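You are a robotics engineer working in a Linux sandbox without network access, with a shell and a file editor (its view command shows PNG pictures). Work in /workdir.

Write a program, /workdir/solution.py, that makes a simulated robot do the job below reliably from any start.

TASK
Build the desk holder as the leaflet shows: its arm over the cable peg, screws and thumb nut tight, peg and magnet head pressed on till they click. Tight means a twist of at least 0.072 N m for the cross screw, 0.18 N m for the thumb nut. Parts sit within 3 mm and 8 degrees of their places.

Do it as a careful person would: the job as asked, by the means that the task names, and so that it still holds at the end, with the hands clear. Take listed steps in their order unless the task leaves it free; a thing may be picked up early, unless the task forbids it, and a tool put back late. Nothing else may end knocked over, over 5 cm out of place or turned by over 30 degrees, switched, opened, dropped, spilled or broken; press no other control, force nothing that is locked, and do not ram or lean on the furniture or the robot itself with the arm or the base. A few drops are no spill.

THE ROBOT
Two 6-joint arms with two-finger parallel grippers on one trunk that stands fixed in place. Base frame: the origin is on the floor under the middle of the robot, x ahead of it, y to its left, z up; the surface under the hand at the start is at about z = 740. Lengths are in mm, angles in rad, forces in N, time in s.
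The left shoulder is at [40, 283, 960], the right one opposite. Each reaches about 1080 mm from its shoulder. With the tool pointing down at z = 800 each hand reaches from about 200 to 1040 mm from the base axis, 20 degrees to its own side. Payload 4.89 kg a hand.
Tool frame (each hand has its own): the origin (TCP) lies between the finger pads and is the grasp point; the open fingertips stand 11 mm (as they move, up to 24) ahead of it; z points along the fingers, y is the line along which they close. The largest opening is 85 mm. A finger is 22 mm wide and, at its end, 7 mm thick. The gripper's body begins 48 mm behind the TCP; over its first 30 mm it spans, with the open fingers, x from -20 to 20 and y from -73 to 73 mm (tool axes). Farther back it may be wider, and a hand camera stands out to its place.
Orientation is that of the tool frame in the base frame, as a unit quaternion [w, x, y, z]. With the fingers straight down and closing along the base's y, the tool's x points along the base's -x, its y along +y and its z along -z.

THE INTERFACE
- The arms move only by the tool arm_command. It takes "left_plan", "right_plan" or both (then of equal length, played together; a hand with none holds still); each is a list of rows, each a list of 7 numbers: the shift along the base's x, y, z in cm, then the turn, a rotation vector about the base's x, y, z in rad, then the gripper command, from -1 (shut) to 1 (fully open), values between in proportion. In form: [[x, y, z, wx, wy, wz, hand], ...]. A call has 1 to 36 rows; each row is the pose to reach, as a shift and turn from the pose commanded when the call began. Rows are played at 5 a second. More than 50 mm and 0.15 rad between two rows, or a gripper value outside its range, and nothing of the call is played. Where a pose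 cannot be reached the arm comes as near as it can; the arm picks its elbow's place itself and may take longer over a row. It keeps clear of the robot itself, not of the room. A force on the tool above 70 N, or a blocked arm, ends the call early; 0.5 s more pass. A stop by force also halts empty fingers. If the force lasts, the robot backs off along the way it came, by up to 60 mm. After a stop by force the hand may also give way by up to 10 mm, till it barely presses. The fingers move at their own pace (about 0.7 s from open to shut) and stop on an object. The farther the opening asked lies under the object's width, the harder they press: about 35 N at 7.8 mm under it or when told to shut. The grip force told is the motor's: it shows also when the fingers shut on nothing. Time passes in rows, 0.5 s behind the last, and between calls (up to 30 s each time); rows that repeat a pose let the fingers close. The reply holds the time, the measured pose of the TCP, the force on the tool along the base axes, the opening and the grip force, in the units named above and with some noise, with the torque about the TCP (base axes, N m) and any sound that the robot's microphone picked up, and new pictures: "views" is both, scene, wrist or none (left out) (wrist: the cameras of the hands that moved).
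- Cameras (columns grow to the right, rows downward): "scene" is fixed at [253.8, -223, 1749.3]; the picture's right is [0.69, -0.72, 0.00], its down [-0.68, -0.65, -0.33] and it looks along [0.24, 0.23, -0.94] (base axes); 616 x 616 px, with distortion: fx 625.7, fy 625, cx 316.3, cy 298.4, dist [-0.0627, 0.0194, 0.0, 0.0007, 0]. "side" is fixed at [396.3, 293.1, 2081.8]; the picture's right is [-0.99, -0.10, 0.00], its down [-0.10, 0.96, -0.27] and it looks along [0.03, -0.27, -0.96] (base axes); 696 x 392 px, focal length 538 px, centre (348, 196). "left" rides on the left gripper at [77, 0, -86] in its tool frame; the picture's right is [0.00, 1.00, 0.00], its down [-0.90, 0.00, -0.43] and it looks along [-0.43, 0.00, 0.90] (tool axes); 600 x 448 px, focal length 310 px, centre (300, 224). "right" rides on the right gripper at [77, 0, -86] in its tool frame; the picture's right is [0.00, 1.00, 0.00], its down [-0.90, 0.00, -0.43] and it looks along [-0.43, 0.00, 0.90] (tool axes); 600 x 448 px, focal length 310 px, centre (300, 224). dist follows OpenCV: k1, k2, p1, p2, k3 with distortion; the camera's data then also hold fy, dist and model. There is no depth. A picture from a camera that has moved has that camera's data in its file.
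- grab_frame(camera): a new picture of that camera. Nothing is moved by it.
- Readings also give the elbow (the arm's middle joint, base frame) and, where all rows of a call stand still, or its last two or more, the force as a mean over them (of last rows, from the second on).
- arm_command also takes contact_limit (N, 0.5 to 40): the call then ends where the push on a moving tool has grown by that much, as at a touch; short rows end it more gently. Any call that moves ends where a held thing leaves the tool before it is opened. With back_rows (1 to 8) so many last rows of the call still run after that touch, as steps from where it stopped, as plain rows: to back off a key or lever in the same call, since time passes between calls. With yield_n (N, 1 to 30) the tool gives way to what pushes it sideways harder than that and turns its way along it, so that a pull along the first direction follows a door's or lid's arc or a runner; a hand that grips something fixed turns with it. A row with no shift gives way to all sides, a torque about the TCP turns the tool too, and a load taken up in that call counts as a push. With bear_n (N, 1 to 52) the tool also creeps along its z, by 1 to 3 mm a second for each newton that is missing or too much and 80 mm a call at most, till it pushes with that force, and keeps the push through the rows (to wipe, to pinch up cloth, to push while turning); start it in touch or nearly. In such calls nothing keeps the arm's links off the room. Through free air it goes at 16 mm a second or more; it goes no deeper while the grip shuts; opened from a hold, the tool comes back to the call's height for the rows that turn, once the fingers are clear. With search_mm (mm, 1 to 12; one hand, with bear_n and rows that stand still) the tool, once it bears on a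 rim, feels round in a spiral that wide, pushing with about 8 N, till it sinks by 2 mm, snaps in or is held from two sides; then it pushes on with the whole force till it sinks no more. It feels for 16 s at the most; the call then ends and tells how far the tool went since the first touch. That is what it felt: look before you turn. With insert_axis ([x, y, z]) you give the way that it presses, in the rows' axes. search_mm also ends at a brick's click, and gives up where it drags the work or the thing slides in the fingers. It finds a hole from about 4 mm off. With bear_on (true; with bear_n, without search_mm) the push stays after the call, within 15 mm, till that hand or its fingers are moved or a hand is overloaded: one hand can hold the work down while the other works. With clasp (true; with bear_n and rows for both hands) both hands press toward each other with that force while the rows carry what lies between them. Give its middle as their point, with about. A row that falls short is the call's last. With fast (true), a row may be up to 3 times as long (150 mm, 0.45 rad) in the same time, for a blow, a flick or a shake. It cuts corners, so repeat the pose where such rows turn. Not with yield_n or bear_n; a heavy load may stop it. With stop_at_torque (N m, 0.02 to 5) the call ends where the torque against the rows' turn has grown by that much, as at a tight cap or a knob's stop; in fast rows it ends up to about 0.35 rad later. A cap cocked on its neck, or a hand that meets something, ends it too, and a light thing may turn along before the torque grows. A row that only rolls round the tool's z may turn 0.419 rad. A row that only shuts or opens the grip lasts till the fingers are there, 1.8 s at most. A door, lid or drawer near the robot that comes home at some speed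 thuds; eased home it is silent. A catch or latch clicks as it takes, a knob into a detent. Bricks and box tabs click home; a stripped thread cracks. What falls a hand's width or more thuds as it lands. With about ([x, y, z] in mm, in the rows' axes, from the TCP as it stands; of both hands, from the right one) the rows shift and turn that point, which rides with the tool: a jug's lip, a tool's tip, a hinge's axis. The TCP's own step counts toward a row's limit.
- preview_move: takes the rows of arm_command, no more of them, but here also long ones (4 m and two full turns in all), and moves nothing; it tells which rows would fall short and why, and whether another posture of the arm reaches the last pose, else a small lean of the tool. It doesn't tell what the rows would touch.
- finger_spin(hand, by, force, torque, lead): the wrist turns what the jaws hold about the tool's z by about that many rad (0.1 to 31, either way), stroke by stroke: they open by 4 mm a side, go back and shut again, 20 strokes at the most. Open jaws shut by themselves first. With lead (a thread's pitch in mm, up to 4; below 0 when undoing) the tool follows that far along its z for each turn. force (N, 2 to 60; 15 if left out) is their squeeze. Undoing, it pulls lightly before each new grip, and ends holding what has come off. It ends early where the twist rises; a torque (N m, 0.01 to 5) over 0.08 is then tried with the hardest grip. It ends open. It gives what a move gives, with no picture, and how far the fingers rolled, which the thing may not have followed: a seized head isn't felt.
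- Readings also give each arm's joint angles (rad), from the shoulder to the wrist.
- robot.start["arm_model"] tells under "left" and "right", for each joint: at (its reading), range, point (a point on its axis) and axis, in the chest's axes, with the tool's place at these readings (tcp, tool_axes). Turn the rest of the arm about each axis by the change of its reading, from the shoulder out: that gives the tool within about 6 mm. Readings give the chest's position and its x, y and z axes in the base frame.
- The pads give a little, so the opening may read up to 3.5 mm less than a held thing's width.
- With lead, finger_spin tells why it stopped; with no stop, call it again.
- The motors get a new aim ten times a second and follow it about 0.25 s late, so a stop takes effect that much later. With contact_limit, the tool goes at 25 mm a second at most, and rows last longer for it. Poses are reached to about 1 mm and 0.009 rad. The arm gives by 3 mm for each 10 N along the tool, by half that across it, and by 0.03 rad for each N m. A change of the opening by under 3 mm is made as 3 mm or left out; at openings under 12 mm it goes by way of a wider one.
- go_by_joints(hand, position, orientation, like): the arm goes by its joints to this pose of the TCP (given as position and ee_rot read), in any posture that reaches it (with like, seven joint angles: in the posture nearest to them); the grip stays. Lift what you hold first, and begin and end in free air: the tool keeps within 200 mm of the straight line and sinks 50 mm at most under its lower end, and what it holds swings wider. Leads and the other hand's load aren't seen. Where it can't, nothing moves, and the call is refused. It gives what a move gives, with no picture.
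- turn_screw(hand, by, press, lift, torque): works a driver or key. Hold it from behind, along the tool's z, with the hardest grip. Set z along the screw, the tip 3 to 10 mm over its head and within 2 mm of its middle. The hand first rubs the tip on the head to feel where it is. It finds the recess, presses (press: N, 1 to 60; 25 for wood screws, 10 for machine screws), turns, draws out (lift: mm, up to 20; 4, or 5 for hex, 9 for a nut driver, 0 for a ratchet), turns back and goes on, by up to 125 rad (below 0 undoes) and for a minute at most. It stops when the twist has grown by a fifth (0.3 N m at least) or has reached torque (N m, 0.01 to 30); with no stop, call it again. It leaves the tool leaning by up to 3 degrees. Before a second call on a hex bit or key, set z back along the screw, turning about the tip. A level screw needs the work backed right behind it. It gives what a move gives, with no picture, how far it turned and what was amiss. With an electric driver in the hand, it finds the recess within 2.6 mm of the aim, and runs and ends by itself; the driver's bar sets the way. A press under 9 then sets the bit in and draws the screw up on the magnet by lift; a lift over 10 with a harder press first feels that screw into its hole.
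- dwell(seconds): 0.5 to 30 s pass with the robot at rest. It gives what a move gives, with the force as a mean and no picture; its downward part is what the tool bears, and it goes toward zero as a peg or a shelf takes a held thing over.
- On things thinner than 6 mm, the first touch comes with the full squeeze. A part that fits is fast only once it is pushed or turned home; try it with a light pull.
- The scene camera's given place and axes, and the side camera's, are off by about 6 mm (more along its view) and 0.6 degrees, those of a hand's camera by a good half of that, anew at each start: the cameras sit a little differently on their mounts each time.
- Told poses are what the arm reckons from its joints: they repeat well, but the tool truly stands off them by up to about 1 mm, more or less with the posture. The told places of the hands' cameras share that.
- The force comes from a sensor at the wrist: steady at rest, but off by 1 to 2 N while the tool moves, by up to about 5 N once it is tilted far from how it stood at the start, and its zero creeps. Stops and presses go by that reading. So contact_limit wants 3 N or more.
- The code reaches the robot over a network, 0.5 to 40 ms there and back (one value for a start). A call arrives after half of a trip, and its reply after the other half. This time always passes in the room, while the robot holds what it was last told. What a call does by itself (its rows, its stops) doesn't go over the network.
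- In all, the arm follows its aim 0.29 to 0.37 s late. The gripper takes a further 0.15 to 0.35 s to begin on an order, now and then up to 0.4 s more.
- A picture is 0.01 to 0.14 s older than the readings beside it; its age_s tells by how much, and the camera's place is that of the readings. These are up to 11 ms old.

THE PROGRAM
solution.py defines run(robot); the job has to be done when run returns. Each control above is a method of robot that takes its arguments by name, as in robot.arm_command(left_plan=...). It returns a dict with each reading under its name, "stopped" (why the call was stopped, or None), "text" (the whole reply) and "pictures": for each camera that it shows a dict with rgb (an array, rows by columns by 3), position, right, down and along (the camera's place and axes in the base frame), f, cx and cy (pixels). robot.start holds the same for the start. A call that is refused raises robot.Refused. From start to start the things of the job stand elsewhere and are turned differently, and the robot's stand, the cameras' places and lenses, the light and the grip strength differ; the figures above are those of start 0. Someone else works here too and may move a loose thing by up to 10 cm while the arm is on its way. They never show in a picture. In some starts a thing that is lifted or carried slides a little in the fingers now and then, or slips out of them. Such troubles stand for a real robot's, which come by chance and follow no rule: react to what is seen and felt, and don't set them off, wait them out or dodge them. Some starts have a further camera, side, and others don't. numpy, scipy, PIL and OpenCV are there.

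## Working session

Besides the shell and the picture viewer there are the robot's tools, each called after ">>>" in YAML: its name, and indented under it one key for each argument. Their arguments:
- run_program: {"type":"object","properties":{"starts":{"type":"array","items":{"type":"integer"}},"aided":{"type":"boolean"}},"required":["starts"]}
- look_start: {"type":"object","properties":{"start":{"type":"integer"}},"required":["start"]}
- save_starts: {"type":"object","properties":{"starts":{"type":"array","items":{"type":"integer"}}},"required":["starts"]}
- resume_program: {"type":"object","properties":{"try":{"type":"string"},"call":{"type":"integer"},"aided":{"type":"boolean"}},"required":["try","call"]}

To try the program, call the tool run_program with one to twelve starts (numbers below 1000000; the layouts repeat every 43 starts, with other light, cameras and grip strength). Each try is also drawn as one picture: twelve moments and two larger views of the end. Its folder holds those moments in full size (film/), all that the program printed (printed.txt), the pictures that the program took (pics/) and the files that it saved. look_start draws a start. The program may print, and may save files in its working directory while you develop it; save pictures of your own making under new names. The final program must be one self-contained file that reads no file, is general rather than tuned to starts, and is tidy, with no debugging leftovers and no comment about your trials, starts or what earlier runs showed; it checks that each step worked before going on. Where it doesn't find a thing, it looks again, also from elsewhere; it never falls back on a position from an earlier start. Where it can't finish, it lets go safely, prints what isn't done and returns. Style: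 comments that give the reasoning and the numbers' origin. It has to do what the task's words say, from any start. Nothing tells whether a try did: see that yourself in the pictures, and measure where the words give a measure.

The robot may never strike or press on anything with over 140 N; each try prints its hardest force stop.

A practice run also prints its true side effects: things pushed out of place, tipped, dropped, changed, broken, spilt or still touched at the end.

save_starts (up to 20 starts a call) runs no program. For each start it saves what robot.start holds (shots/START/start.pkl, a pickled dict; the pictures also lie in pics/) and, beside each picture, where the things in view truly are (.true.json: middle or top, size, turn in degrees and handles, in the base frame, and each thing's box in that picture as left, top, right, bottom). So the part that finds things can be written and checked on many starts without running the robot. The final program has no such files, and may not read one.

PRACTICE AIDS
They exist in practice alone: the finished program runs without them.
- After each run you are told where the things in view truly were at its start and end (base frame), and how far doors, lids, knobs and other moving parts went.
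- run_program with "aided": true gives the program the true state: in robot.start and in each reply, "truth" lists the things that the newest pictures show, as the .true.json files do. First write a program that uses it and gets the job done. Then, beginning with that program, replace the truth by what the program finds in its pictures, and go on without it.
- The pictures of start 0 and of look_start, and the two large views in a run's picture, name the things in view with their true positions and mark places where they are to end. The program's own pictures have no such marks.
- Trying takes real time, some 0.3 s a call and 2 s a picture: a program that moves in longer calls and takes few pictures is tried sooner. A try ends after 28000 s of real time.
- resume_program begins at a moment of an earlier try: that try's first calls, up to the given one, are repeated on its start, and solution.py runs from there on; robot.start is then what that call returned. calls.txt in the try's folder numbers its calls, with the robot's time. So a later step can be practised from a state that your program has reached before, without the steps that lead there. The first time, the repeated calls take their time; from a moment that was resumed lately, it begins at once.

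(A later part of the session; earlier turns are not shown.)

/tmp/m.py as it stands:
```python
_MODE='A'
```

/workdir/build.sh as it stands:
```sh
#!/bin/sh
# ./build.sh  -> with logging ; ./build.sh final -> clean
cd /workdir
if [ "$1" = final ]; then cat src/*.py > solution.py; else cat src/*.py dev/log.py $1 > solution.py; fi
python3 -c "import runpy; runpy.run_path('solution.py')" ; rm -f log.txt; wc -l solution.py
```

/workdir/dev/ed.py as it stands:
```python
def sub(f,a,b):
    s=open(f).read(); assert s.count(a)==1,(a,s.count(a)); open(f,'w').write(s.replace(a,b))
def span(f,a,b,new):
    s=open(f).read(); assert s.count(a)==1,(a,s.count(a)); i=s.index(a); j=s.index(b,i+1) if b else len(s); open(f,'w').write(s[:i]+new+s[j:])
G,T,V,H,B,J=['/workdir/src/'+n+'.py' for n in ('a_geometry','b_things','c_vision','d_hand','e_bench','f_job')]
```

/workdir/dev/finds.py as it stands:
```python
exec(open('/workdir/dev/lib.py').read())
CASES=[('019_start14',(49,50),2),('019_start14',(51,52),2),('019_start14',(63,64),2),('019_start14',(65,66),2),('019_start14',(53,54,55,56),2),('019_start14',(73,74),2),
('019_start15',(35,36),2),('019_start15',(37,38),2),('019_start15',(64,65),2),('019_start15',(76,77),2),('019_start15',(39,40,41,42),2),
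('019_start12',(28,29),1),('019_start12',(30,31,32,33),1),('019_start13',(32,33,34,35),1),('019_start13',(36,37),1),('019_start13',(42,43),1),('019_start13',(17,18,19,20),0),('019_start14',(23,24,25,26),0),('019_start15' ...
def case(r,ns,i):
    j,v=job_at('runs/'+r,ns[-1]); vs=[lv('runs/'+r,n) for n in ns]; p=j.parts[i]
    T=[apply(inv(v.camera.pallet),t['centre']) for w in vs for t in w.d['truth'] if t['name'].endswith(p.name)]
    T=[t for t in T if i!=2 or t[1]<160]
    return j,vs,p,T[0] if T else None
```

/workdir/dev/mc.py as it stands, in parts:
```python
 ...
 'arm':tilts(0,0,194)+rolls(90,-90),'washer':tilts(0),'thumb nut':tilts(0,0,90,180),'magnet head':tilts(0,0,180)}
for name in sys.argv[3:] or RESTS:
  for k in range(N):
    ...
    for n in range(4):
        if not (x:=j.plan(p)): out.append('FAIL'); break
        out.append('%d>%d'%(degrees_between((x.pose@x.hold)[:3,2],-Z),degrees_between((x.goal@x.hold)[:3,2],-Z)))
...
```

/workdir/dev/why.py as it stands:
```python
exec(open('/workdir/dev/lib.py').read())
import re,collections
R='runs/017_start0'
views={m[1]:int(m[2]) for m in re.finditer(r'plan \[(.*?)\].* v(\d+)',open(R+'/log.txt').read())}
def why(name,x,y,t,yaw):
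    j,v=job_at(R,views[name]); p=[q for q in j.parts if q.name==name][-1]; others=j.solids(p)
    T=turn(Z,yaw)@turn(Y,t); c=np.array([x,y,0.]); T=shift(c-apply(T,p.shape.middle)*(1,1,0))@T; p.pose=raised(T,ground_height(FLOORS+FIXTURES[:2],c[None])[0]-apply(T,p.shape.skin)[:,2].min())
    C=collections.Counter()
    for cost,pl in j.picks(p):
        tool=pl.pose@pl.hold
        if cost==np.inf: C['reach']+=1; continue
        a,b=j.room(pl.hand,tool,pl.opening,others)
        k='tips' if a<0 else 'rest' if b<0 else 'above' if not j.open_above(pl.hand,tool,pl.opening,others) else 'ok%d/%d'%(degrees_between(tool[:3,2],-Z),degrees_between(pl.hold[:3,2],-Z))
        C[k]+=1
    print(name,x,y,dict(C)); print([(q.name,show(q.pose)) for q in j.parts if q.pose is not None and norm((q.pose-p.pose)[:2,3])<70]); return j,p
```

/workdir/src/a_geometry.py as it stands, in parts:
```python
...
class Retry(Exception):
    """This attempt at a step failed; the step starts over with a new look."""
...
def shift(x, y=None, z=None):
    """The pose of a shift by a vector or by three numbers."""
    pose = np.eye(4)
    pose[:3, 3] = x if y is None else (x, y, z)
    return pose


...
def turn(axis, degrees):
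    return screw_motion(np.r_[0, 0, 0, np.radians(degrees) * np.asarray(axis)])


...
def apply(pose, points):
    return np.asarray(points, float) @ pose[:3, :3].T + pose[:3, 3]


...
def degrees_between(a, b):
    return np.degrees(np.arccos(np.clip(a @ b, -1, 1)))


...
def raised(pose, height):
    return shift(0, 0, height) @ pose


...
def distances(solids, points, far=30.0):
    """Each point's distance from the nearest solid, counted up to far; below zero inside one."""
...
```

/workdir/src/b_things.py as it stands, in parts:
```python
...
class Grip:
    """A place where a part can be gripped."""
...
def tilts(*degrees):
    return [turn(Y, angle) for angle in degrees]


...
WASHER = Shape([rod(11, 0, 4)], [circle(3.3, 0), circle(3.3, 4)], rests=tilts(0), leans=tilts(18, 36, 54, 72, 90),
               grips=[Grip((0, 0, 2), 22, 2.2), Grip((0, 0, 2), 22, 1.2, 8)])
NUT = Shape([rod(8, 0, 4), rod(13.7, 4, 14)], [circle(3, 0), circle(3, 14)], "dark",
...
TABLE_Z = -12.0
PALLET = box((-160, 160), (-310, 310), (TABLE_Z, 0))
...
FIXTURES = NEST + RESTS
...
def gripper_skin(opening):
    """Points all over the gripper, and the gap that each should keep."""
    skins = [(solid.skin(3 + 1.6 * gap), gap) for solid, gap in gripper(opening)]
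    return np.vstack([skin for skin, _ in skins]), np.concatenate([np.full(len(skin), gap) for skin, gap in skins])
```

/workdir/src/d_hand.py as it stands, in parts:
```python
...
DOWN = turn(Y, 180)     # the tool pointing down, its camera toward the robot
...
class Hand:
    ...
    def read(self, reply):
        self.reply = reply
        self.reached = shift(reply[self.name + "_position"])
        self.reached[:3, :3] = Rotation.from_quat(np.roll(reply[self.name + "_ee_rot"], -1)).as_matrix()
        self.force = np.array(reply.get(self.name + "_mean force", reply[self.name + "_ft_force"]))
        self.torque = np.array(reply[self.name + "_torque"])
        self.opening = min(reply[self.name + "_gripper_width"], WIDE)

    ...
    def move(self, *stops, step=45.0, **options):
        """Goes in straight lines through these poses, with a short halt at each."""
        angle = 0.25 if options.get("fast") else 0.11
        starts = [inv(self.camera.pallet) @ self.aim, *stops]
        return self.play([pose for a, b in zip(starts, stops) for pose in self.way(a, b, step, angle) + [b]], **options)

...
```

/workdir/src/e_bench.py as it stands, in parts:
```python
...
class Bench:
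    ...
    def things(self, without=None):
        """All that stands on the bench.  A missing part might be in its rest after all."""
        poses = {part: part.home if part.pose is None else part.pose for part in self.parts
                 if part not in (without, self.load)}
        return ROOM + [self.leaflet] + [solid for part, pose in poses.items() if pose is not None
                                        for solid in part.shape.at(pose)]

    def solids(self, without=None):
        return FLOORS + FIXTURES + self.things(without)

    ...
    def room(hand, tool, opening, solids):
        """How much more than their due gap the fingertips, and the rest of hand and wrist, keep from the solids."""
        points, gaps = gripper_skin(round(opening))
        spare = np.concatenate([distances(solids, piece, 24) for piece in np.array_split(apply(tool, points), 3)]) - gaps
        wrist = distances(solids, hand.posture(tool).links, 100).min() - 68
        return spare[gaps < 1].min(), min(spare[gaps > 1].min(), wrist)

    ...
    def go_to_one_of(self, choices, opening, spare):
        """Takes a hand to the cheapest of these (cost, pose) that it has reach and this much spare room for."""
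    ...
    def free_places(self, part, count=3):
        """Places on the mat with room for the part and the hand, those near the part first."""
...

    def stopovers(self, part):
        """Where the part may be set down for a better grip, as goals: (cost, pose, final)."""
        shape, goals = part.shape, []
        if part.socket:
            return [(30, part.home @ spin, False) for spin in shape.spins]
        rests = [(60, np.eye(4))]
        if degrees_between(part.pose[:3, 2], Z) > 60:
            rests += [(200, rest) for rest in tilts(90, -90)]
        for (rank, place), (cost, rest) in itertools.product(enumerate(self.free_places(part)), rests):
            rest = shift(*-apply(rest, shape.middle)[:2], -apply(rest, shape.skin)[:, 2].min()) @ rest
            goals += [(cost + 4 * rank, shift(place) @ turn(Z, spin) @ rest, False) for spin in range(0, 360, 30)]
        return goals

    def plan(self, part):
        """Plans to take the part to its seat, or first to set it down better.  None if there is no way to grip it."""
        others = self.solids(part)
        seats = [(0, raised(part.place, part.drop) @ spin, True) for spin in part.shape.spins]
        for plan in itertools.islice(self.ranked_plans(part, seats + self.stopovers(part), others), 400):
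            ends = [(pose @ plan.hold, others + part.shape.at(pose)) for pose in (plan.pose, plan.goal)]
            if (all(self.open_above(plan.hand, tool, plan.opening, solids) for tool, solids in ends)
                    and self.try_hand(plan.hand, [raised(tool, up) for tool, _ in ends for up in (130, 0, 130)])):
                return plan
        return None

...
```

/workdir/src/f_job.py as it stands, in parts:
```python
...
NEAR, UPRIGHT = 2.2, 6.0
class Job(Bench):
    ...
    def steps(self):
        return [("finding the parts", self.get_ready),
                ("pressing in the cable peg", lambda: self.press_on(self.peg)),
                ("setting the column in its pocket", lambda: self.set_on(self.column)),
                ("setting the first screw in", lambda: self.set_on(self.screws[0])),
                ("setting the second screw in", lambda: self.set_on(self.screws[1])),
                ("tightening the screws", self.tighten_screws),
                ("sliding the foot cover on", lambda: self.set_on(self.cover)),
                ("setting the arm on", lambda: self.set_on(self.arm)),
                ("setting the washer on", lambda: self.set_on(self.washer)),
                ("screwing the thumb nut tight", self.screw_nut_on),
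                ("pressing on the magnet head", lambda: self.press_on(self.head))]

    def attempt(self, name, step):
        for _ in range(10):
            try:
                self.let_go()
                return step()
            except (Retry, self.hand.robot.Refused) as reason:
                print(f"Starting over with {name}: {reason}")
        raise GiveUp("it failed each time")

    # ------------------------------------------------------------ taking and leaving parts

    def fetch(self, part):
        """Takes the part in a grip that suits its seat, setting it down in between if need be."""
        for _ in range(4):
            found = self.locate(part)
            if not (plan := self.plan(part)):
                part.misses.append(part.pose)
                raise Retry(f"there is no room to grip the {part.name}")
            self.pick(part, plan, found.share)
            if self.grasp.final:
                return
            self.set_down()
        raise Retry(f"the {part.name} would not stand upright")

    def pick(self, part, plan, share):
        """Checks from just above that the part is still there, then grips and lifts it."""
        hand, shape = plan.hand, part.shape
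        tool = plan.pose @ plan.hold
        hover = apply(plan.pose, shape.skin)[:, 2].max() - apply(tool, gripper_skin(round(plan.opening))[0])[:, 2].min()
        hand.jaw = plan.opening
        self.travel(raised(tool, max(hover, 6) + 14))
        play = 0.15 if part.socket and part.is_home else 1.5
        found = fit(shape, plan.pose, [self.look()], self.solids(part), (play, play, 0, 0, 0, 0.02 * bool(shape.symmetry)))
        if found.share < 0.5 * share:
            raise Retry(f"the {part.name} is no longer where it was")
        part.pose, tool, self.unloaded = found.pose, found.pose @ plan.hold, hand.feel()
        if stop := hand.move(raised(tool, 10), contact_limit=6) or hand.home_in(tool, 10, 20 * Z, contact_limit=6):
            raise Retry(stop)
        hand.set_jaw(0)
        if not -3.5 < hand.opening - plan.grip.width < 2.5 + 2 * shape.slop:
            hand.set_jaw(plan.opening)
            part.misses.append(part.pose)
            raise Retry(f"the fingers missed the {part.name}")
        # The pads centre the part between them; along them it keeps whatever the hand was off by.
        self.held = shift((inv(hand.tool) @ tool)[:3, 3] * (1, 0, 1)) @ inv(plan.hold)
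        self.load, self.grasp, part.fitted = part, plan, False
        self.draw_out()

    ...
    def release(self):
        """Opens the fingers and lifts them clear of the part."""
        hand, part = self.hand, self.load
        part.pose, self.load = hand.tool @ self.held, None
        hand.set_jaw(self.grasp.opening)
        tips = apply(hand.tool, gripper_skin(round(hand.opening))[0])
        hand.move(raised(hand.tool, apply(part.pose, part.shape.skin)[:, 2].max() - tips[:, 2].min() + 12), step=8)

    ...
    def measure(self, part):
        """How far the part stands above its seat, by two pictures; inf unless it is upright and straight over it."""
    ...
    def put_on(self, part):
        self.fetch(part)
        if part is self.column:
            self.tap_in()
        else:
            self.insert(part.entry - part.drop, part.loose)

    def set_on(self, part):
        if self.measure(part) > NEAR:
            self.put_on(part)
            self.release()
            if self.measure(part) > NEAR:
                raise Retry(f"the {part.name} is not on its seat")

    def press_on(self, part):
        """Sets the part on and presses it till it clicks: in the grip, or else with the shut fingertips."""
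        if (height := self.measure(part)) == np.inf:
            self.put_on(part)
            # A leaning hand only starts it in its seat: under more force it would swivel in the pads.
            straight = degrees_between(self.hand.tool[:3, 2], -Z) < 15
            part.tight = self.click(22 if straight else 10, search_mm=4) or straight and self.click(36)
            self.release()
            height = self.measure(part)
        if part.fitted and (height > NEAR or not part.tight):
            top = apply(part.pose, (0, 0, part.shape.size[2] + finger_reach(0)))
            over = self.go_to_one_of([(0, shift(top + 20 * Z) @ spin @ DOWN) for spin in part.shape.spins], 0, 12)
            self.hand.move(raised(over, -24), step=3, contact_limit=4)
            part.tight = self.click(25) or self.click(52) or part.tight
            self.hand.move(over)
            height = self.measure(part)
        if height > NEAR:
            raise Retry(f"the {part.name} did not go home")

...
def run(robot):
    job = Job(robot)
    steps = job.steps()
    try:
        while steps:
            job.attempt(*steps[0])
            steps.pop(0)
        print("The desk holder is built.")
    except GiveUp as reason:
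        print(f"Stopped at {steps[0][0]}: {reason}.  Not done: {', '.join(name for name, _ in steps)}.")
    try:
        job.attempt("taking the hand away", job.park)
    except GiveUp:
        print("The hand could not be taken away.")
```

```bash
cd /workdir && python3 - <<'E'
exec(open('/workdir/dev/ed.py').read())
sub(T,'Grip((0, 0, 2), 22, 1.2, 8)]','Grip((0, 0, 2), 22, 1.2, 8), Grip((0, 0, 3), 22, 0.9, 20)]')
span(B,'    def stopovers','    def plan(self','''    def stopovers(self, part):
        """Where the part may be set down for a better grip, as goals: (cost, pose, final).

        It is best stood upright, else turned half of the way there, else just moved to where there is more room.
        """
        shape, tilt = part.shape, degrees_between(part.pose[:3, 2], Z)
        goals = [(30, part.home @ spin, False) for spin in shape.spins if part.socket]
        rests = [(60, np.eye(4))] * (not part.socket) + [(200, rest) for rest in tilts(90, -90) if tilt > 110]
        rests.append((400, shift(-part.pose[:3, 3]) @ part.pose))
        for (rank, place), (cost, rest) in itertools.product(enumerate(self.free_places(part)), rests):
            rest = shift(*-apply(rest, shape.middle)[:2], -apply(rest, shape.skin)[:, 2].min()) @ rest
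            goals += [(cost + 4 * rank, shift(place) @ turn(Z, spin) @ rest, False) for spin in range(0, 360, 30)]
        return goals

''')
sub(J,'''            if not (plan := self.plan(part)):
                part.misses.append(part.pose)
''','''            if not (plan := self.plan(part)):
                part.misses.append(part.pose)
                self.nudge(part)
''')
sub(J,'''    def pick(self, part, plan, share):''','''    def nudge(self, part):
        """Pushes the part toward open space with the shut fingertips; so high up that it tips over if on edge."""
        skin, others, pushes = apply(part.pose, part.shape.skin), self.solids(part), []
        low, top = np.percentile(skin[:, 2], (0, 100))
        point = np.r_[apply(part.pose, part.shape.middle)[:2], max(top - 6, low + 1.5)]
        for bearing, spin, lean in itertools.product(range(0, 360, 20), range(0, 360, 90), (0, -20, 20)):
            way, tool = turn(Z, bearing)[:3, 0], turn(Z, bearing + spin) @ turn(Y, lean) @ DOWN
            fingers = apply(tool, gripper_skin(0)[0])
            front = (fingers[fingers[:, 2] < fingers[:, 2].min() + 8] @ way).max()
            start = shift(point - fingers[:, 2].min() * Z + way * (((skin - point) @ way).min() - front - 3)) @ tool
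            end = shift(28 * way) @ start
            if (all(distances(others, skin + run * way + 2 * Z).min() > 0 for run in (5, 15, 25))
                    and all(min(self.room(self.hand, pose, 0, others)) > 0 for pose in (start, end))):
                ahead = (point + 40 * way)[None]
                space = distances(FIXTURES + self.things(part), ahead, 60)[0] - distances([PALLET], ahead, 100)[0]
                pushes.append((abs(lean) / 4 - space + 30 * (way @ part.pose[:3, 2]), raised(start, 25), end))
        over = self.go_to_one_of([push[:2] for push in pushes], 0, 3)
        self.hand.move(raised(over, -25), next(end for _, pose, end in pushes if pose is over), step=3, contact_limit=6)
        self.hand.move(raised(self.hand.tool, 25))

    def pick(self, part, plan, share):''')
s=open('/workdir/dev/mc.py').read().replace("out.append('FAIL'); break","\n            j.go_to_one_of=gt; \n            try: j.nudge(p)\n            except Retry as e: out.append(str(e))\n            break").replace("for name in sys","def gt(c,o,s): raise Retry('NUDGE%d'%len(c))\nfor name in sys")
open('/workdir/dev/mc.py','w').write(s)
E
(timeout 560 python3 dev/mc.py 1 14 screw 'thumb nut' 'magnet head' washer > /tmp/o1 2>&1 &  timeout 560 python3 dev/mc.py 2 10 'cable peg' column screwdriver 'foot cover' arm screw screw > /tmp/o2 2>&1; wait); cat /tmp/o1 /tmp/o2 | grep -E "screw |NUDGE|LOOP|washer.* 11.0|rror|line" | awk '{printf "%s%s", $0, (NR%2?"   ||  ":"\n")}'
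```

```text
screw 1 (43.1 -143.3 3.9 t75 y-18) NUDGE0 5s   ||  screw 2 (51.2 -59.1 11.1 t75 y112) 10>10 50>25 10s
screw 1 (40.6 3.1 12.9 t75 y-162) 40>34 25>25 11s   ||  screw 0 (22.8 -32.2 12.9 t75 y163) 50>25 3s
screw 0 (90.5 -298.2 3.9 t75 y175) NUDGE38 4s   ||  screw 1 (7.8 -46.4 12.9 t75 y-99) 50>25 4s
screw 2 (11.4 233.0 3.9 t75 y-11) NUDGE0 5s   ||  screw 0 (-6.4 224.7 3.9 t75 y-136) 40>34 25>25 11s
screw 3 (-16.0 -181.3 7.0 t180 y-166) NUDGE216 12s   ||  screw 3 (27.6 -135.0 7.0 t180 y-158) NUDGE16 13s
screw 0 (-46.1 -10.8 3.9 t75 y94) NUDGE28 7s   ||  screw 2 (22.5 -55.7 11.1 t75 y-176) 10>65 25>25 10s
screw 2 (42.5 -90.0 3.9 t75 y-114) 10>65 25>25 10s   ||  screw 3 (-15.1 96.7 7.0 t180 y109) NUDGE111 15s
thumb nut 3 (23.8 30.0 16.0 t180 y-81) NUDGE0 26s   ||  thumb nut 2 (13.4 -28.5 22.7 t90 y143) NUDGE12 13s
washer 0 (-4.8 35.7 11.0 t0 y12) 11>11 20s   ||  washer 0 (15.8 27.0 11.0 t0 y56) 34>34 0>0 32s
washer 0 (25.4 49.0 11.0 t0 y167) 12>11 23s   ||  foot cover 2 (52.0 178.8 17.5 t90 y67) NUDGE107 1s
foot cover 2 (39.9 129.7 17.5 t90 y59) NUDGE152 1s   ||  foot cover 2 (57.0 -107.5 17.5 t90 y5) NUDGE78 0s
foot cover 2 (-67.6 139.0 17.5 t90 y-1) NUDGE134 1s   ||  foot cover 2 (144.7 26.9 17.5 t90 y119) NUDGE87 0s
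arm 4 (3.9 -44.0 21.0 t90 y17) NUDGE69 0s   ||  arm 3 (113.4 125.6 12.0 t90 y147) NUDGE198 1s
arm 3 (-45.9 -210.2 12.0 t90 y13) NUDGE216 1s   ||  arm 4 (5.5 159.4 12.0 t90 y72) NUDGE76 0s
screw 1 (-36.0 -11.0 3.9 t75 y171) 40>34 25>25 10s   ||  screw 2 (27.9 65.6 11.1 t75 y-84) 10>10 29>45 25>25 17s
screw 2 (38.4 -38.2 12.9 t75 y-105) 50>25 2s   ||  screw 2 (-67.0 68.9 3.9 t75 y-111) 50>25 2s
screw 3 (-58.5 19.3 7.0 t180 y37) NUDGE134 15s   ||  screw 3 (-40.5 -59.6 7.0 t180 y-128) NUDGE99 14s
screw 1 (69.9 87.1 3.9 t75 y54) 50>25 1s   ||  screw 0 (51.0 -49.5 12.9 t75 y155) 33>29 50>25 8s
screw 3 (-58.9 199.0 7.0 t180 y-15) NUDGE154 11s   ||  screw 0 (-28.6 -168.3 3.9 t75 y-172) 50>25 2s
screw 2 (40.2 -154.9 3.9 t75 y-37) 10>65 25>25 8s   ||  screw 1 (-47.3 -61.1 3.9 t75 y113) 50>25 2s
screw 2 (31.2 -16.0 12.9 t75 y-68) 50>25 2s   ||  screw 1 (42.1 138.7 3.9 t75 y-53) 50>25 1s
screw 1 (5.4 37.6 12.9 t75 y-148) 50>25 3s   ||  screw 3 (8.5 -68.0 14.2 t180 y110) NUDGE165 15s
screw 3 (-36.1 -61.2 7.0 t180 y-179) NUDGE106 15s   ||  screw 3 (-51.9 -61.1 7.0 t180 y4) NUDGE90 14s
screw 3 (42.0 207.8 7.0 t180 y-87) NUDGE11 11s   ||  screw 1 (29.2 -65.5 11.1 t75 y-19) 50>25 2s
```

```bash
cd /workdir && python3 - <<'E'
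exec(open('/workdir/dev/ed.py').read())
sub(J,'''("setting the first screw in", lambda: self.set_on(self.screws[0])),''','''("setting the first screw in", lambda: self.set_on(self.column, self.screws[0])),''')
span(J,'    def set_on(self','    def press_on','''    def set_on(self, *parts):
        """Sets each of these parts on its seat, unless it is seen to be there."""
        for part in parts:
            if self.measure(part) > NEAR:
                self.put_on(part)
                self.release()
                if self.measure(part) > NEAR:
                    raise Retry(f"the {part.name} is not on its seat")

''')
sub(J,'''    # ------------------------------------------------------------ taking and leaving parts
''','''    def withdraw(self):
        """Leaves what is held and takes the hand away.  If there is no way to a better place, it lets go here."""
        try:
            self.attempt("taking the hand away", self.park)
        except GiveUp:
            hand = self.hand
            if self.load:
                hand.move(raised(hand.tool, TABLE_Z - hand.tool[2, 3]), step=3, contact_limit=4)
                self.release()
            hand.move(raised(hand.tool, 60), step=5, contact_limit=8)

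    # ------------------------------------------------------------ taking and leaving parts
''')
span(J,'''    try:
        job.attempt("taking the hand away", job.park)''',None,'    job.withdraw()\n')
E
echo "_MODE='B'" > /tmp/m.py; ./build.sh "dev/inj.py /tmp/m.py"
```

```text
1984 solution.py
```

>>> run_program:
  starts: [12,13,14,15,17,36]
  aided: true

```text
start 12: the program ran to its end; ended at 1210 s after 984 calls; force stops 0; side effects: none; picture: runs/025_start12/film.png
truly, at the start (base frame, mm): flanged column middle [372.0, -58.0, 815.0], turned 69.0 degrees; foot cover middle [308.0, 7.0, 759.0], turned -97.0 degrees; holder arm middle [510.0, -210.0, 773.0], turned -90.0 degrees; nylon washer middle [395.0, -210.0, 762.0], turned -90.0 degrees; cross screw middle [415.0, 90.0, 771.0], turned -90.0 degrees; cross screw middle [415.0, 40.0, 771.0], turned -90.0 degrees; thumb nut middle [296.0, -287.0, 759.0], turned 160.0 degrees; magnet head middle [362.0, -323.0, 761.0], turned 110.0 degrees; cable peg middle [311.0, 124.0, 764.0], turned -17.0 degrees; cross screwdriver middle [453.0, 179.0, 854.0], turned 81.0 degrees; green-sealed box middle [548.0, 385.0, 807.0], turned -90.0 degrees; red-sealed box middle [606.0, 383.0, 807.0], turned -90.0 degrees; desk holder leaflet middle [709.0, -44.0, 873.0], turned -90.0 degrees; blue-sealed box middle [664.0, 385.0, 807.0], turned -90.0 degrees; orange-sealed box middle [722.0, 383.0, 807.0], turned -90.0 degrees; weighted base middle [475.0, -80.0, 758.0], turned -90.0 degrees
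truly, at the end (base frame, mm): flanged column middle [433.0, -79.0, 795.0], turned 90.0 degrees; foot cover middle [477.0, -80.0, 780.0], turned -90.0 degrees; holder arm middle [367.0, -79.0, 791.0], turned -90.0 degrees; nylon washer middle [379.0, -79.0, 812.0], turned 119.0 degrees; thumb nut middle [369.0, -79.0, 816.0], turned 174.0 degrees; magnet head middle [362.0, -323.0, 761.0], turned 110.0 degrees; cable peg middle [447.0, -80.0, 766.0], turned -33.0 degrees; export carton back bottom flap middle [546.0, 635.0, 751.0], turned to 0.0 degrees (shut 90.0, open 0.0); green-sealed box middle [548.0, 385.0, 807.0], turned -90.0 degrees; export carton left bottom flap middle [550.0, 815.0, 748.0], turned to 0.0 degrees (shut 90.0, open 0.0); export carton back wall middle [660.0, 635.0, 751.0], turned to 178.0 degrees (shut 90.0, open 0.0); red-sealed box middle [606.0, 383.0, 807.0], turned -90.0 degrees
truly, parts that move: export carton back bottom flap turns from 90 (shut) to 0 (open) degrees: 0 at the start, 0 to 0 on the way, 0 at the end; export carton right bottom flap turns from 90 (shut) to 0 (open) degrees: -0 at the start, -0 to -0 on the way, -0 at the end; export carton left bottom flap turns from 90 (shut) to 0 (open) degrees: 0 at the start, 0 to 0 on the way, 0 at the end; export carton back wall turns from 90 (shut) to 0 (open) degrees: 178 at the start, 178 to 178 on the way, 178 at the end; export carton right wall turns from 90 (shut) to 0 (open) degrees: 2 at the start, 2 to 2 on the way, 2 at the end; export carton front bottom flap turns from 90 (shut) to 0 (open) degrees: 0 at the start, 0 to 0 on the way, 0 at the end
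Stopped at screwing the thumb nut tight: the thumb nut was not found.  Not done: screwing the thumb

start 13: the program ran to its end; ended at 1000 s after 775 calls; force stops 0; side effects: none; picture: runs/025_start13/film.png
truly, at the start (base frame, mm): flanged column middle [459.0, 184.0, 815.0], turned 8.0 degrees; foot cover middle [392.0, 302.0, 759.0], turned -143.0 degrees; holder arm middle [610.0, -10.0, 773.0], turned -90.0 degrees; nylon washer middle [495.0, -10.0, 762.0], turned -90.0 degrees; cross screw middle [515.0, 290.0, 771.0], turned -90.0 degrees; cross screw middle [515.0, 240.0, 771.0], turned -90.0 degrees; thumb nut middle [674.0, -146.0, 759.0], turned 65.0 degrees; magnet head middle [444.0, -175.0, 761.0], turned -178.0 degrees; cable peg middle [663.0, 159.0, 764.0], turned -25.0 degrees; cross screwdriver middle [553.0, 378.0, 854.0], turned 81.0 degrees; green-sealed box middle [648.0, 585.0, 807.0], turned -90.0 degrees; red-sealed box middle [706.0, 583.0, 807.0], turned -90.0 degrees; weighted base middle [575.0, 120.0, 758.0], turned -90.0 degrees; blue-sealed box middle [764.0, 585.0, 807.0], turned -90.0 degrees; desk holder pallet middle [535.0, 120.0, 781.0], turned -90.0 degrees; desk holder leaflet middle [863.0, 146.0, 873.0], turned -83.0 degrees
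truly, at the end (base frame, mm): flanged column middle [600.0, 120.0, 824.0], turned 90.0 degrees; foot cover middle [600.0, 120.0, 768.0], turned -90.0 degrees; holder arm middle [492.0, 76.0, 768.0], turned 0.0 degrees; nylon washer middle [495.0, -10.0, 762.0], turned -90.0 degrees; cross screw middle [515.0, 290.0, 771.0], turned -90.0 degrees; cross screw middle [515.0, 240.0, 771.0], turned -90.0 degrees; thumb nut middle [674.0, -146.0, 759.0], turned 65.0 degrees; magnet head middle [444.0, -175.0, 761.0], turned -178.0 degrees; cable peg middle [547.0, 119.0, 767.0], turned -25.0 degrees; green-sealed box middle [648.0, 585.0, 807.0], turned -90.0 degrees; cross screwdriver middle [553.0, 378.0, 854.0], turned 81.0 degrees; red-sealed box middle [706.0, 583.0, 807.0], turned -90.0 degrees; blue-sealed box middle [764.0, 585.0, 807.0], turned -90.0 degrees
Stopped at setting the arm on: the arm was not found.  Not done: setting the arm on, setting the was

start 14: the program ran to its end; ended at 1211 s after 787 calls; force stops 0; side effects: none; picture: runs/025_start14/film.png
truly, at the start (base frame, mm): flanged column middle [380.0, -79.0, 815.0], turned 26.0 degrees; foot cover middle [384.0, 142.0, 759.0], turned -152.0 degrees; holder arm middle [610.0, -210.0, 773.0], turned -90.0 degrees; nylon washer middle [495.0, -210.0, 762.0], turned -90.0 degrees; cross screw middle [515.0, 90.0, 771.0], turned -90.0 degrees; cross screw middle [515.0, 40.0, 771.0], turned -90.0 degrees; thumb nut middle [439.0, -262.0, 759.0], turned -141.0 degrees; magnet head middle [564.0, -306.0, 761.0], turned -66.0 degrees; cable peg middle [412.0, -348.0, 764.0], turned 59.0 degrees; cross screwdriver middle [553.0, 179.0, 854.0], turned 81.0 degrees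; desk holder leaflet middle [831.0, -3.0, 873.0], turned -93.0 degrees; weighted base middle [575.0, -80.0, 758.0], turned -90.0 degrees; desk holder pallet middle [535.0, -80.0, 781.0], turned -90.0 degrees; green-sealed box middle [648.0, 385.0, 807.0], turned -90.0 degrees; red-sealed box middle [706.0, 383.0, 807.0], turned -90.0 degrees; blue-sealed box middle [764.0, 385.0, 807.0], turned -90.0 degrees
truly, at the end (base frame, mm): flanged column middle [533.0, -71.0, 797.0], turned 89.0 degrees; foot cover middle [581.0, -72.0, 780.0], turned -91.0 degrees; holder arm middle [473.0, -70.0, 792.0], turned -91.0 degrees; nylon washer middle [483.0, -70.0, 815.0], turned -160.0 degrees; thumb nut middle [474.0, -70.0, 818.0], turned -108.0 degrees; magnet head middle [537.0, -89.0, 789.0], turned 0.0 degrees; cable peg middle [547.0, -79.0, 766.0], turned 60.0 degrees; export carton back bottom flap middle [646.0, 635.0, 751.0], turned to 0.0 degrees (shut 90.0, open 0.0); export carton right bottom flap middle [650.0, 605.0, 744.0], turned to -0.0 degrees (shut 90.0, open 0.0); green-sealed box middle [648.0, 385.0, 807.0], turned -90.0 degrees; export carton front bottom flap middle [646.0, 785.0, 742.0], turned to 0.0 degrees (shut 90.0, open 0.0)
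truly, parts that move: export carton back bottom flap turns from 90 (shut) to 0 (open) degrees: 0 at the start, 0 to 0 on the way, 0 at the end; export carton right bottom flap turns from 90 (shut) to 0 (open) degrees: -0 at the start, -0 to -0 on the way, -0 at the end; export carton front bottom flap turns from 90 (shut) to 0 (open) degrees: 0 at the start, 0 to 0 on the way, 0 at the end
Stopped at pressing on the magnet head: it failed each time.  Not done: pressing on the magnet head.

start 15: the program ran to its end; ended at 624 s after 485 calls; force stops 0; side effects: none; picture: runs/025_start15/film.png
truly, at the start (base frame, mm): flanged column middle [644.0, 43.0, 815.0], turned -108.0 degrees; foot cover middle [441.0, 116.0, 759.0], turned 100.0 degrees; holder arm middle [610.0, -210.0, 773.0], turned -90.0 degrees; nylon washer middle [495.0, -210.0, 762.0], turned -90.0 degrees; cross screw middle [515.0, 90.0, 771.0], turned -90.0 degrees; cross screw middle [515.0, 40.0, 771.0], turned -90.0 degrees; thumb nut middle [393.0, -221.0, 759.0], turned 2.0 degrees; magnet head middle [564.0, -348.0, 761.0], turned -86.0 degrees; cable peg middle [656.0, -252.0, 764.0], turned -104.0 degrees; cross screwdriver middle [553.0, 179.0, 854.0], turned 81.0 degrees; green-sealed box middle [648.0, 385.0, 807.0], turned -90.0 degrees; red-sealed box middle [706.0, 383.0, 807.0], turned -90.0 degrees; blue-sealed box middle [764.0, 385.0, 807.0], turned -90.0 degrees; orange-sealed box middle [822.0, 383.0, 807.0], turned -90.0 degrees; ribbed foam stand middle [735.0, 385.0, 757.0], turned -90.0 degrees; weighted base middle [575.0, -80.0, 758.0], turned -90.0 degrees
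truly, at the end (base frame, mm): flanged column middle [606.0, -80.0, 825.0], turned -90.0 degrees; foot cover middle [601.0, -80.0, 768.0], turned 90.0 degrees; holder arm middle [424.0, -88.0, 762.0], turned 80.0 degrees; nylon washer middle [495.0, -210.0, 762.0], turned -90.0 degrees; cross screw middle [515.0, 90.0, 771.0], turned -90.0 degrees; cross screw middle [515.0, 40.0, 771.0], turned -89.0 degrees; thumb nut middle [393.0, -221.0, 759.0], turned 2.0 degrees; magnet head middle [564.0, -348.0, 761.0], turned -86.0 degrees; cable peg middle [547.0, -80.0, 766.0], turned -104.0 degrees; export carton back bottom flap middle [646.0, 635.0, 751.0], turned to 0.0 degrees (shut 90.0, open 0.0); export carton right bottom flap middle [650.0, 605.0, 744.0], turned to -0.0 degrees (shut 90.0, open 0.0); green-sealed box middle [648.0, 385.0, 807.0], turned -90.0 degrees; export carton front bottom flap middle [646.0, 785.0, 742.0], turned to 0.0 degrees (shut 90.0, open 0.0)
truly, parts that move: export carton back bottom flap turns from 90 (shut) to 0 (open) degrees: 0 at the start, 0 to 0 on the way, 0 at the end; export carton right bottom flap turns from 90 (shut) to 0 (open) degrees: -0 at the start, -0 to -0 on the way, -0 at the end; export carton front bottom flap turns from 90 (shut) to 0 (open) degrees: 0 at the start, 0 to 0 on the way, 0 at the end
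Stopped at setting the arm on: it failed each time.  Not done: setting the arm on, setting the washe

start 17: the program ran to its end; ended at 1119 s after 889 calls; force stops 0; side effects: none; picture: runs/025_start17/film.png
truly, at the start (base frame, mm): flanged column middle [616.0, 139.0, 815.0], turned -88.0 degrees; foot cover middle [379.0, 122.0, 759.0], turned -21.0 degrees; holder arm middle [560.0, -110.0, 773.0], turned -90.0 degrees; nylon washer middle [445.0, -110.0, 762.0], turned -90.0 degrees; cross screw middle [465.0, 190.0, 771.0], turned -90.0 degrees; cross screw middle [465.0, 140.0, 771.0], turned -90.0 degrees; thumb nut middle [379.0, 25.0, 759.0], turned -61.0 degrees; magnet head middle [460.0, -276.0, 761.0], turned 128.0 degrees; cable peg middle [396.0, 198.0, 764.0], turned 54.0 degrees; cross screwdriver middle [503.0, 278.0, 854.0], turned 81.0 degrees; green-sealed box middle [598.0, 485.0, 807.0], turned -90.0 degrees; red-sealed box middle [656.0, 483.0, 807.0], turned -90.0 degrees; blue-sealed box middle [714.0, 485.0, 807.0], turned -90.0 degrees; desk holder leaflet middle [779.0, -61.0, 873.0], turned -95.0 degrees; weighted base middle [525.0, 20.0, 758.0], turned -90.0 degrees; orange-sealed box middle [772.0, 483.0, 807.0], turned -90.0 degrees
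truly, at the end (base frame, mm): flanged column middle [550.0, 20.0, 824.0], turned -89.0 degrees; foot cover middle [550.0, 20.0, 768.0], turned -90.0 degrees; holder arm middle [587.0, -108.0, 764.0], turned -51.0 degrees; nylon washer middle [445.0, -110.0, 762.0], turned -90.0 degrees; cross screw middle [465.0, 190.0, 771.0], turned -90.0 degrees; cross screw middle [465.0, 140.0, 771.0], turned -90.0 degrees; thumb nut middle [416.0, 111.0, 759.0], turned -69.0 degrees; magnet head middle [460.0, -276.0, 761.0], turned 128.0 degrees; cable peg middle [497.0, 20.0, 766.0], turned 50.0 degrees; green-sealed box middle [598.0, 485.0, 807.0], turned -90.0 degrees; red-sealed box middle [656.0, 483.0, 807.0], turned -90.0 degrees; export carton back bottom flap middle [596.0, 735.0, 751.0], turned to 0.0 degrees (shut 90.0, open 0.0); export carton right bottom flap middle [600.0, 705.0, 744.0], turned to -0.0 degrees (shut 90.0, open 0.0); blue-sealed box middle [714.0, 485.0, 807.0], turned -90.0 degrees; cross screwdriver middle [503.0, 278.0, 854.0], turned 81.0 degrees
truly, parts that move: export carton back bottom flap turns from 90 (shut) to 0 (open) degrees: 0 at the start, 0 to 0 on the way, 0 at the end; export carton right bottom flap turns from 90 (shut) to 0 (open) degrees: -0 at the start, -0 to -0 on the way, -0 at the end
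Stopped at setting the arm on: the arm was not found.  Not done: setting the arm on, setting the was

start 36: the program ran to its end; ended at 872 s after 4559 calls; force stops 0; side effects: none; picture: runs/025_start36/film.png
truly, at the start (base frame, mm): flanged column middle [325.0, 229.0, 815.0], turned -84.0 degrees; foot cover middle [247.0, 350.0, 759.0], turned 12.0 degrees; holder arm middle [460.0, -10.0, 773.0], turned -90.0 degrees; nylon washer middle [345.0, -10.0, 762.0], turned -90.0 degrees; cross screw middle [365.0, 290.0, 771.0], turned -90.0 degrees; cross screw middle [365.0, 240.0, 771.0], turned -90.0 degrees; thumb nut middle [552.0, 120.0, 753.0], turned -96.0 degrees; magnet head middle [541.0, -149.0, 761.0], turned 18.0 degrees; cable peg middle [302.0, -82.0, 764.0], turned -169.0 degrees; cross screwdriver middle [403.0, 378.0, 854.0], turned 81.0 degrees; desk holder leaflet middle [708.0, 95.0, 873.0], turned -86.0 degrees; green-sealed box middle [498.0, 585.0, 807.0], turned -90.0 degrees; red-sealed box middle [556.0, 583.0, 807.0], turned -90.0 degrees; weighted base middle [425.0, 120.0, 758.0], turned -90.0 degrees; blue-sealed box middle [614.0, 585.0, 807.0], turned -90.0 degrees; desk holder pallet middle [385.0, 120.0, 781.0], turned -90.0 degrees
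truly, at the end (base frame, mm): flanged column middle [449.0, 120.0, 824.0], turned -90.0 degrees; foot cover middle [239.0, 357.0, 759.0], turned 13.0 degrees; holder arm middle [460.0, -10.0, 773.0], turned -90.0 degrees; nylon washer middle [345.0, -10.0, 762.0], turned -90.0 degrees; cross screw middle [365.0, 290.0, 771.0], turned -90.0 degrees; cross screw middle [365.0, 240.0, 771.0], turned -90.0 degrees; thumb nut middle [552.0, 120.0, 753.0], turned -97.0 degrees; magnet head middle [541.0, -149.0, 761.0], turned 18.0 degrees; cable peg middle [397.0, 120.0, 766.0], turned -169.0 degrees; green-sealed box middle [498.0, 585.0, 807.0], turned -90.0 degrees; red-sealed box middle [556.0, 583.0, 807.0], turned -90.0 degrees; blue-sealed box middle [614.0, 585.0, 807.0], turned -90.0 degrees; cross screwdriver middle [403.0, 378.0, 854.0], turned 81.0 degrees; orange-sealed box middle [672.0, 583.0, 807.0], turned -90.0 degrees; ribbed foam stand middle [585.0, 585.0, 757.0], turned -90.0 degrees
truly, parts that move: export carton back bottom flap turns from 90 (shut) to 0 (open) degrees: 0 at the start, 0 to 0 on the way, 0 at the end
Stopped at sliding the foot cover on: it failed each time.  Not done: sliding the foot cover on, set
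```

```bash
cd /workdir && f(){ echo "== $1"; grep -E "INJECT|inspect|=====|candidates|plan |!!|measure" runs/025_start$1/log.txt | sed -n "/$2/,\$p" | cut -c1-${4:-165} | head -$3; }; f 36 "sliding the foot" 9; grep preview runs/025_start36/log.txt | cut -c7-140 | sed 's/[0-9]\+/N/g' | sort | uniq -c | sort -rn | head -4; f 13 "setting the arm" 22; f 15 "setting the arm" 14;  f 17 "setting the arm" 16
```

```text
== 36
  175 ===== sliding the foot cover on #142 cpu 24
  181 inspect [foot cover] -> mid(-137.9 230.3 7.0 t0.0 y11.6) s0.75 v27 true(-137 230 7 t0)
  181 plan [foot cover] -> None v27
  224 inspect [foot cover] -> mid(-138.5 231.0 7.0 t0.0 y11.8) s0.72 v29 true(-139 231 7 t0)
  224 plan [foot cover] -> None v29
  269 inspect [foot cover] -> mid(-139.2 231.5 7.0 t0.0 y11.8) s0.73 v31 true(-139 231 7 t0)
  269 plan [foot cover] -> None v31
  318 inspect [foot cover] -> mid(-140.1 232.4 7.0 t0.0 y-168.2) s0.73 v33 true(-140 232 7 t0)
  318 plan [foot cover] -> None v33
   2235    preview right hand would fall short: row N, N, N, N, N, N, N, N (row N: the arm would meet the other arm; short by N.N mm and N.N
    898    preview right hand would fall short: row N, N, N, N, N, N, N, N, N (row N: the arm would meet the other arm; short by N.N mm and N.
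    425    preview right hand would fall short: row N, N, N, N, N, N (row N: the arm would meet the other arm; short by N.N mm and N.N rad; 
    142    preview right hand would fall short: row N, N, N, N, N, N, N (row N: the arm would meet the other arm; short by N.N mm and N.N ra
== 13
  259 ===== setting the arm on #211 cpu 44
  265 inspect [arm] -> mid(75.2 -129.8 21.0 t0.0 y-0.1) s0.69 v38 true(75 -130 22 t0)
  265 plan [arm] -> plan right pick[101 -130 33 lean 0 0 spin -0] put[65 0 139 lean 0 0 spin 0] open38 grip(0, 0, 5)/4 final=1 v38
  284 INJECT arm [65 0 175 lean -0 -0 spin 0]
  291 measure [arm] -> inf [fit(65.4 1.1 112.6 t0.3 y2.5) s0.20 m-74 fit(66.4 0.8 112.5 t2.6 y1.2) s0.24 m-10] v41 true(-42 -44 17 t90)
  296 inspect [arm] -> None v43 true(-42 -44 17 t90)
  296 candidates [arm] -> [fit(-66.6 -56.4 12.0 t90.0 y-177.1) s0.50 m132 fit(-37.3 -47.1 16.8 t90.0 y1.3) s0.30 m46] v43
  313 inspect [arm] -> mid(-42.8 -43.5 16.2 t90.3 y-180.0) s0.59 v45 true(-42 -44 17 t90)
  313 plan [arm] -> None v45
  330 inspect [arm] -> mid(-42.4 -43.7 16.0 t90.5 y-179.6) s0.58 v47 true(-43 -44 17 t90)
  330 plan [arm] -> None v47
  347 inspect [arm] -> mid(-43.2 -43.4 15.8 t90.2 y-179.9) s0.59 v49 true(-43 -44 17 t90)
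  347 plan [arm] -> None v49
  364 inspect [arm] -> mid(-42.7 -44.0 16.2 t91.0 y-179.5) s0.56 v51 true(-43 -44 17 t90)
  364 plan [arm] -> None v51
  381 inspect [arm] -> mid(-42.1 -44.2 16.8 t90.3 y-178.4) s0.59 v53 true(-43 -44 17 t90)
  381 plan [arm] -> None v53
  399 inspect [arm] -> mid(-42.7 -44.3 15.8 t91.0 y-178.6) s0.59 v55 true(-43 -44 17 t90)
  399 plan [arm] -> None v55
  416 inspect [arm] -> None v57 true(-43 -44 17 t90)
  416 candidates [arm] -> [fit(-68.6 -57.5 12.7 t90.4 y-178.8) s0.59 m414] v57
  428 inspect [arm] -> None v59 true(-43 -44 17 t90)
== 15
  255 ===== setting the arm on #198 cpu 57
  260 inspect [arm] -> mid(75.2 -129.8 21.0 t0.0 y0.1) s0.74 v36 true(75 -131 21 t0)
  260 plan [arm] -> plan right pick[101 -130 33 lean 0 0 spin 0] put[65 0 139 lean 0 0 spin 0] open38 grip(0, 0, 5)/4 final=1 v36
  281 INJECT arm [65 0 175 lean -0 0 spin 0]
  287 measure [arm] -> inf [fit(66.0 -0.5 111.3 t0.0 y-0.9) s0.16 m-130 fit(70.2 3.7 113.4 t1.5 y-0.5) s0.20 m-64] v39 true(-110 -6 13 t90)
  293 inspect [arm] -> None v41 true(-110 -6 13 t90)
  293 candidates [arm] -> [fit(-82.8 5.8 12.0 t90.0 y-5.5) s0.49 m129 fit(-80.3 -4.3 12.0 t90.0 y-5.1) s0.42 m92] v41
  311 inspect [arm] -> mid(-110.1 -4.9 12.0 t90.0 y-5.2) s0.54 v43 true(-110 -6 13 t90)
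  311 plan [arm] -> None v43
  327 inspect [arm] -> mid(-110.0 -4.7 12.0 t90.0 y-5.3) s0.48 v45 true(-110 -6 13 t90)
  327 plan [arm] -> None v45
  344 inspect [arm] -> mid(-110.2 -4.7 12.0 t90.0 y-5.7) s0.55 v47 true(-110 -6 13 t90)
  344 plan [arm] -> None v47
  361 inspect [arm] -> mid(-111.4 -11.5 11.2 t97.0 y-7.0) s0.54 v49 true(-111 -9 10 t111)
== 17
  410 ===== setting the arm on #415 cpu 74
  416 inspect [arm] -> mid(75.0 -129.9 21.0 t0.0 y0.1) s0.72 v55 true(75 -130 21 t0)
  416 plan [arm] -> plan right pick[101 -130 33 lean 0 0 spin 0] put[65 0 139 lean 0 0 spin 0] open38 grip(0, 0, 5)/4 final=1 v55
  435 INJECT arm [94 -108 183 lean 0 -0 spin 0]
  442 inspect [arm] -> mid(97.8 -127.0 16.7 t91.4 y-49.7) s0.44 v58 true(102 -128 12 t90)
  442 plan [arm] -> None v58
  460 inspect [arm] -> mid(101.8 -127.5 12.0 t90.0 y-50.5) s0.52 v60 true(102 -128 12 t90)
  460 plan [arm] -> None v60
  470 inspect [arm] -> mid(101.9 -127.5 12.0 t90.0 y-50.8) s0.57 v62 true(102 -128 12 t90)
  470 plan [arm] -> None v62
  479 inspect [arm] -> mid(102.0 -127.5 12.0 t90.0 y-50.6) s0.54 v64 true(102 -128 12 t90)
  479 plan [arm] -> None v64
  488 inspect [arm] -> mid(101.9 -127.5 12.0 t90.0 y-50.8) s0.56 v66 true(102 -128 12 t90)
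  488 plan [arm] -> None v66
  496 inspect [arm] -> None v68 true(102 -128 12 t90)
  496 candidates [arm] -> [fit(128.2 -139.0 12.0 t90.0 y-50.6) s0.53 m439 fit(120.3 -145.1 12.0 t90.0 y-50.5) s0.52 m392 fit(73.4 -88.2 12.0 t90.0 y129.3) s0.34 m157
```

```bash
cd /workdir && ./lg 025 15 "311 plan" 8 200 preview;  ./lg 025 36 "181 plan" 6 200 preview; grep preview runs/025_start36/log.txt | sed -n '1,400p' | cut -c18-150 | awk 'NR%40==1'; tail -3 runs/025_start36/log.txt | cut -c1-150; ls runs/025_start36/film | head -20 | tr '\n' ' '
```

```text
  311 plan [arm] v43
  327 inspect [arm] -> mid(-110.0 -4.7 12.0 t90.0 y-5.3) s0.48 v45 true(-110 -6 13 t90)
  327 plan [arm] v45
  344 inspect [arm] -> mid(-110.2 -4.7 12.0 t90.0 y-5.7) s0.55 v47 true(-110 -6 13 t90)
  344 plan [arm] v47
  361 inspect [arm] -> mid(-111.4 -11.5 11.2 t97.0 y-7.0) s0.54 v49 true(-111 -9 10 t111)
  361 plan [arm] v49
  377 inspect [arm] v51 true(-110 -5 12 t90)
  181 plan [foot cover] v27
  224 inspect [foot cover] -> mid(-138.5 231.0 7.0 t0.0 y11.8) s0.72 v29 true(-139 231 7 t0)
  224 plan [foot cover] v29
  269 inspect [foot cover] -> mid(-139.2 231.5 7.0 t0.0 y11.8) s0.73 v31 true(-139 231 7 t0)
  269 plan [foot cover] v31
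  318 inspect [foot cover] -> mid(-140.1 232.4 7.0 t0.0 y-168.2) s0.73 v33 true(-140 232 7 t0)
right hand would fall short: row 1, 2, 3, 4, 5, 6, 7, 8 (row 1: the arm would meet the other arm; short by 2.0 mm and 0.192 rad; a
right hand would fall short: row 1, 2, 3, 4, 5, 6, 7 (row 1: the arm would meet the other arm; short by 2.0 mm and 0.192 rad; anot
right hand would fall short: row 1, 2, 3, 4, 5, 6, 7 (row 1: the arm would meet the other arm; short by 2.0 mm and 0.192 rad; anot
right hand would fall short: row 1, 2, 3, 4, 5, 6 (row 1: the arm would meet the other arm; short by 2.0 mm and 0.192 rad; another
right hand would fall short: row 1, 2, 3, 4, 5, 6, 7, 8 (row 1: the arm would meet the other arm; short by 2.0 mm and 0.175 rad; a
right hand would fall short: row 1, 2, 3, 4, 5, 6 (row 1: the arm would meet the other arm; short by 2.0 mm and 0.192 rad; another
right hand would fall short: row 1, 2, 3, 4, 5, 6, 7, 8, 9 (row 1: the arm would meet the other arm; short by 2.0 mm and 0.157 rad
right hand would fall short: row 1, 2, 3, 4, 5, 6, 7 (row 1: the arm would meet the other arm; short by 2.0 mm and 0.209 rad; anot
right hand would fall short: row 1, 2, 3, 4, 5, 6, 7 (row 1: the arm would meet the other arm; short by 2.0 mm and 0.175 rad; anot
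right hand would fall short: row 1, 2, 3, 4, 5, 6 (row 1: the arm would meet the other arm; short by 2.0 mm and 0.175 rad; another
  831 PRINT Stopped at sliding the foot cover on: it failed each time.  Not done: sliding the foot cover on, setting the arm on, setting the washer on
  831 ===== taking the hand away #4556 cpu 305
  872 end cpu 305
00_0s.png 01_37s.png 02_79s.png 03_104s.png 04_150s.png 05_208s.png 06_287s.png 07_399s.png 08_547s.png 09_641s.png 10_761s.png 11_872s.png 
```

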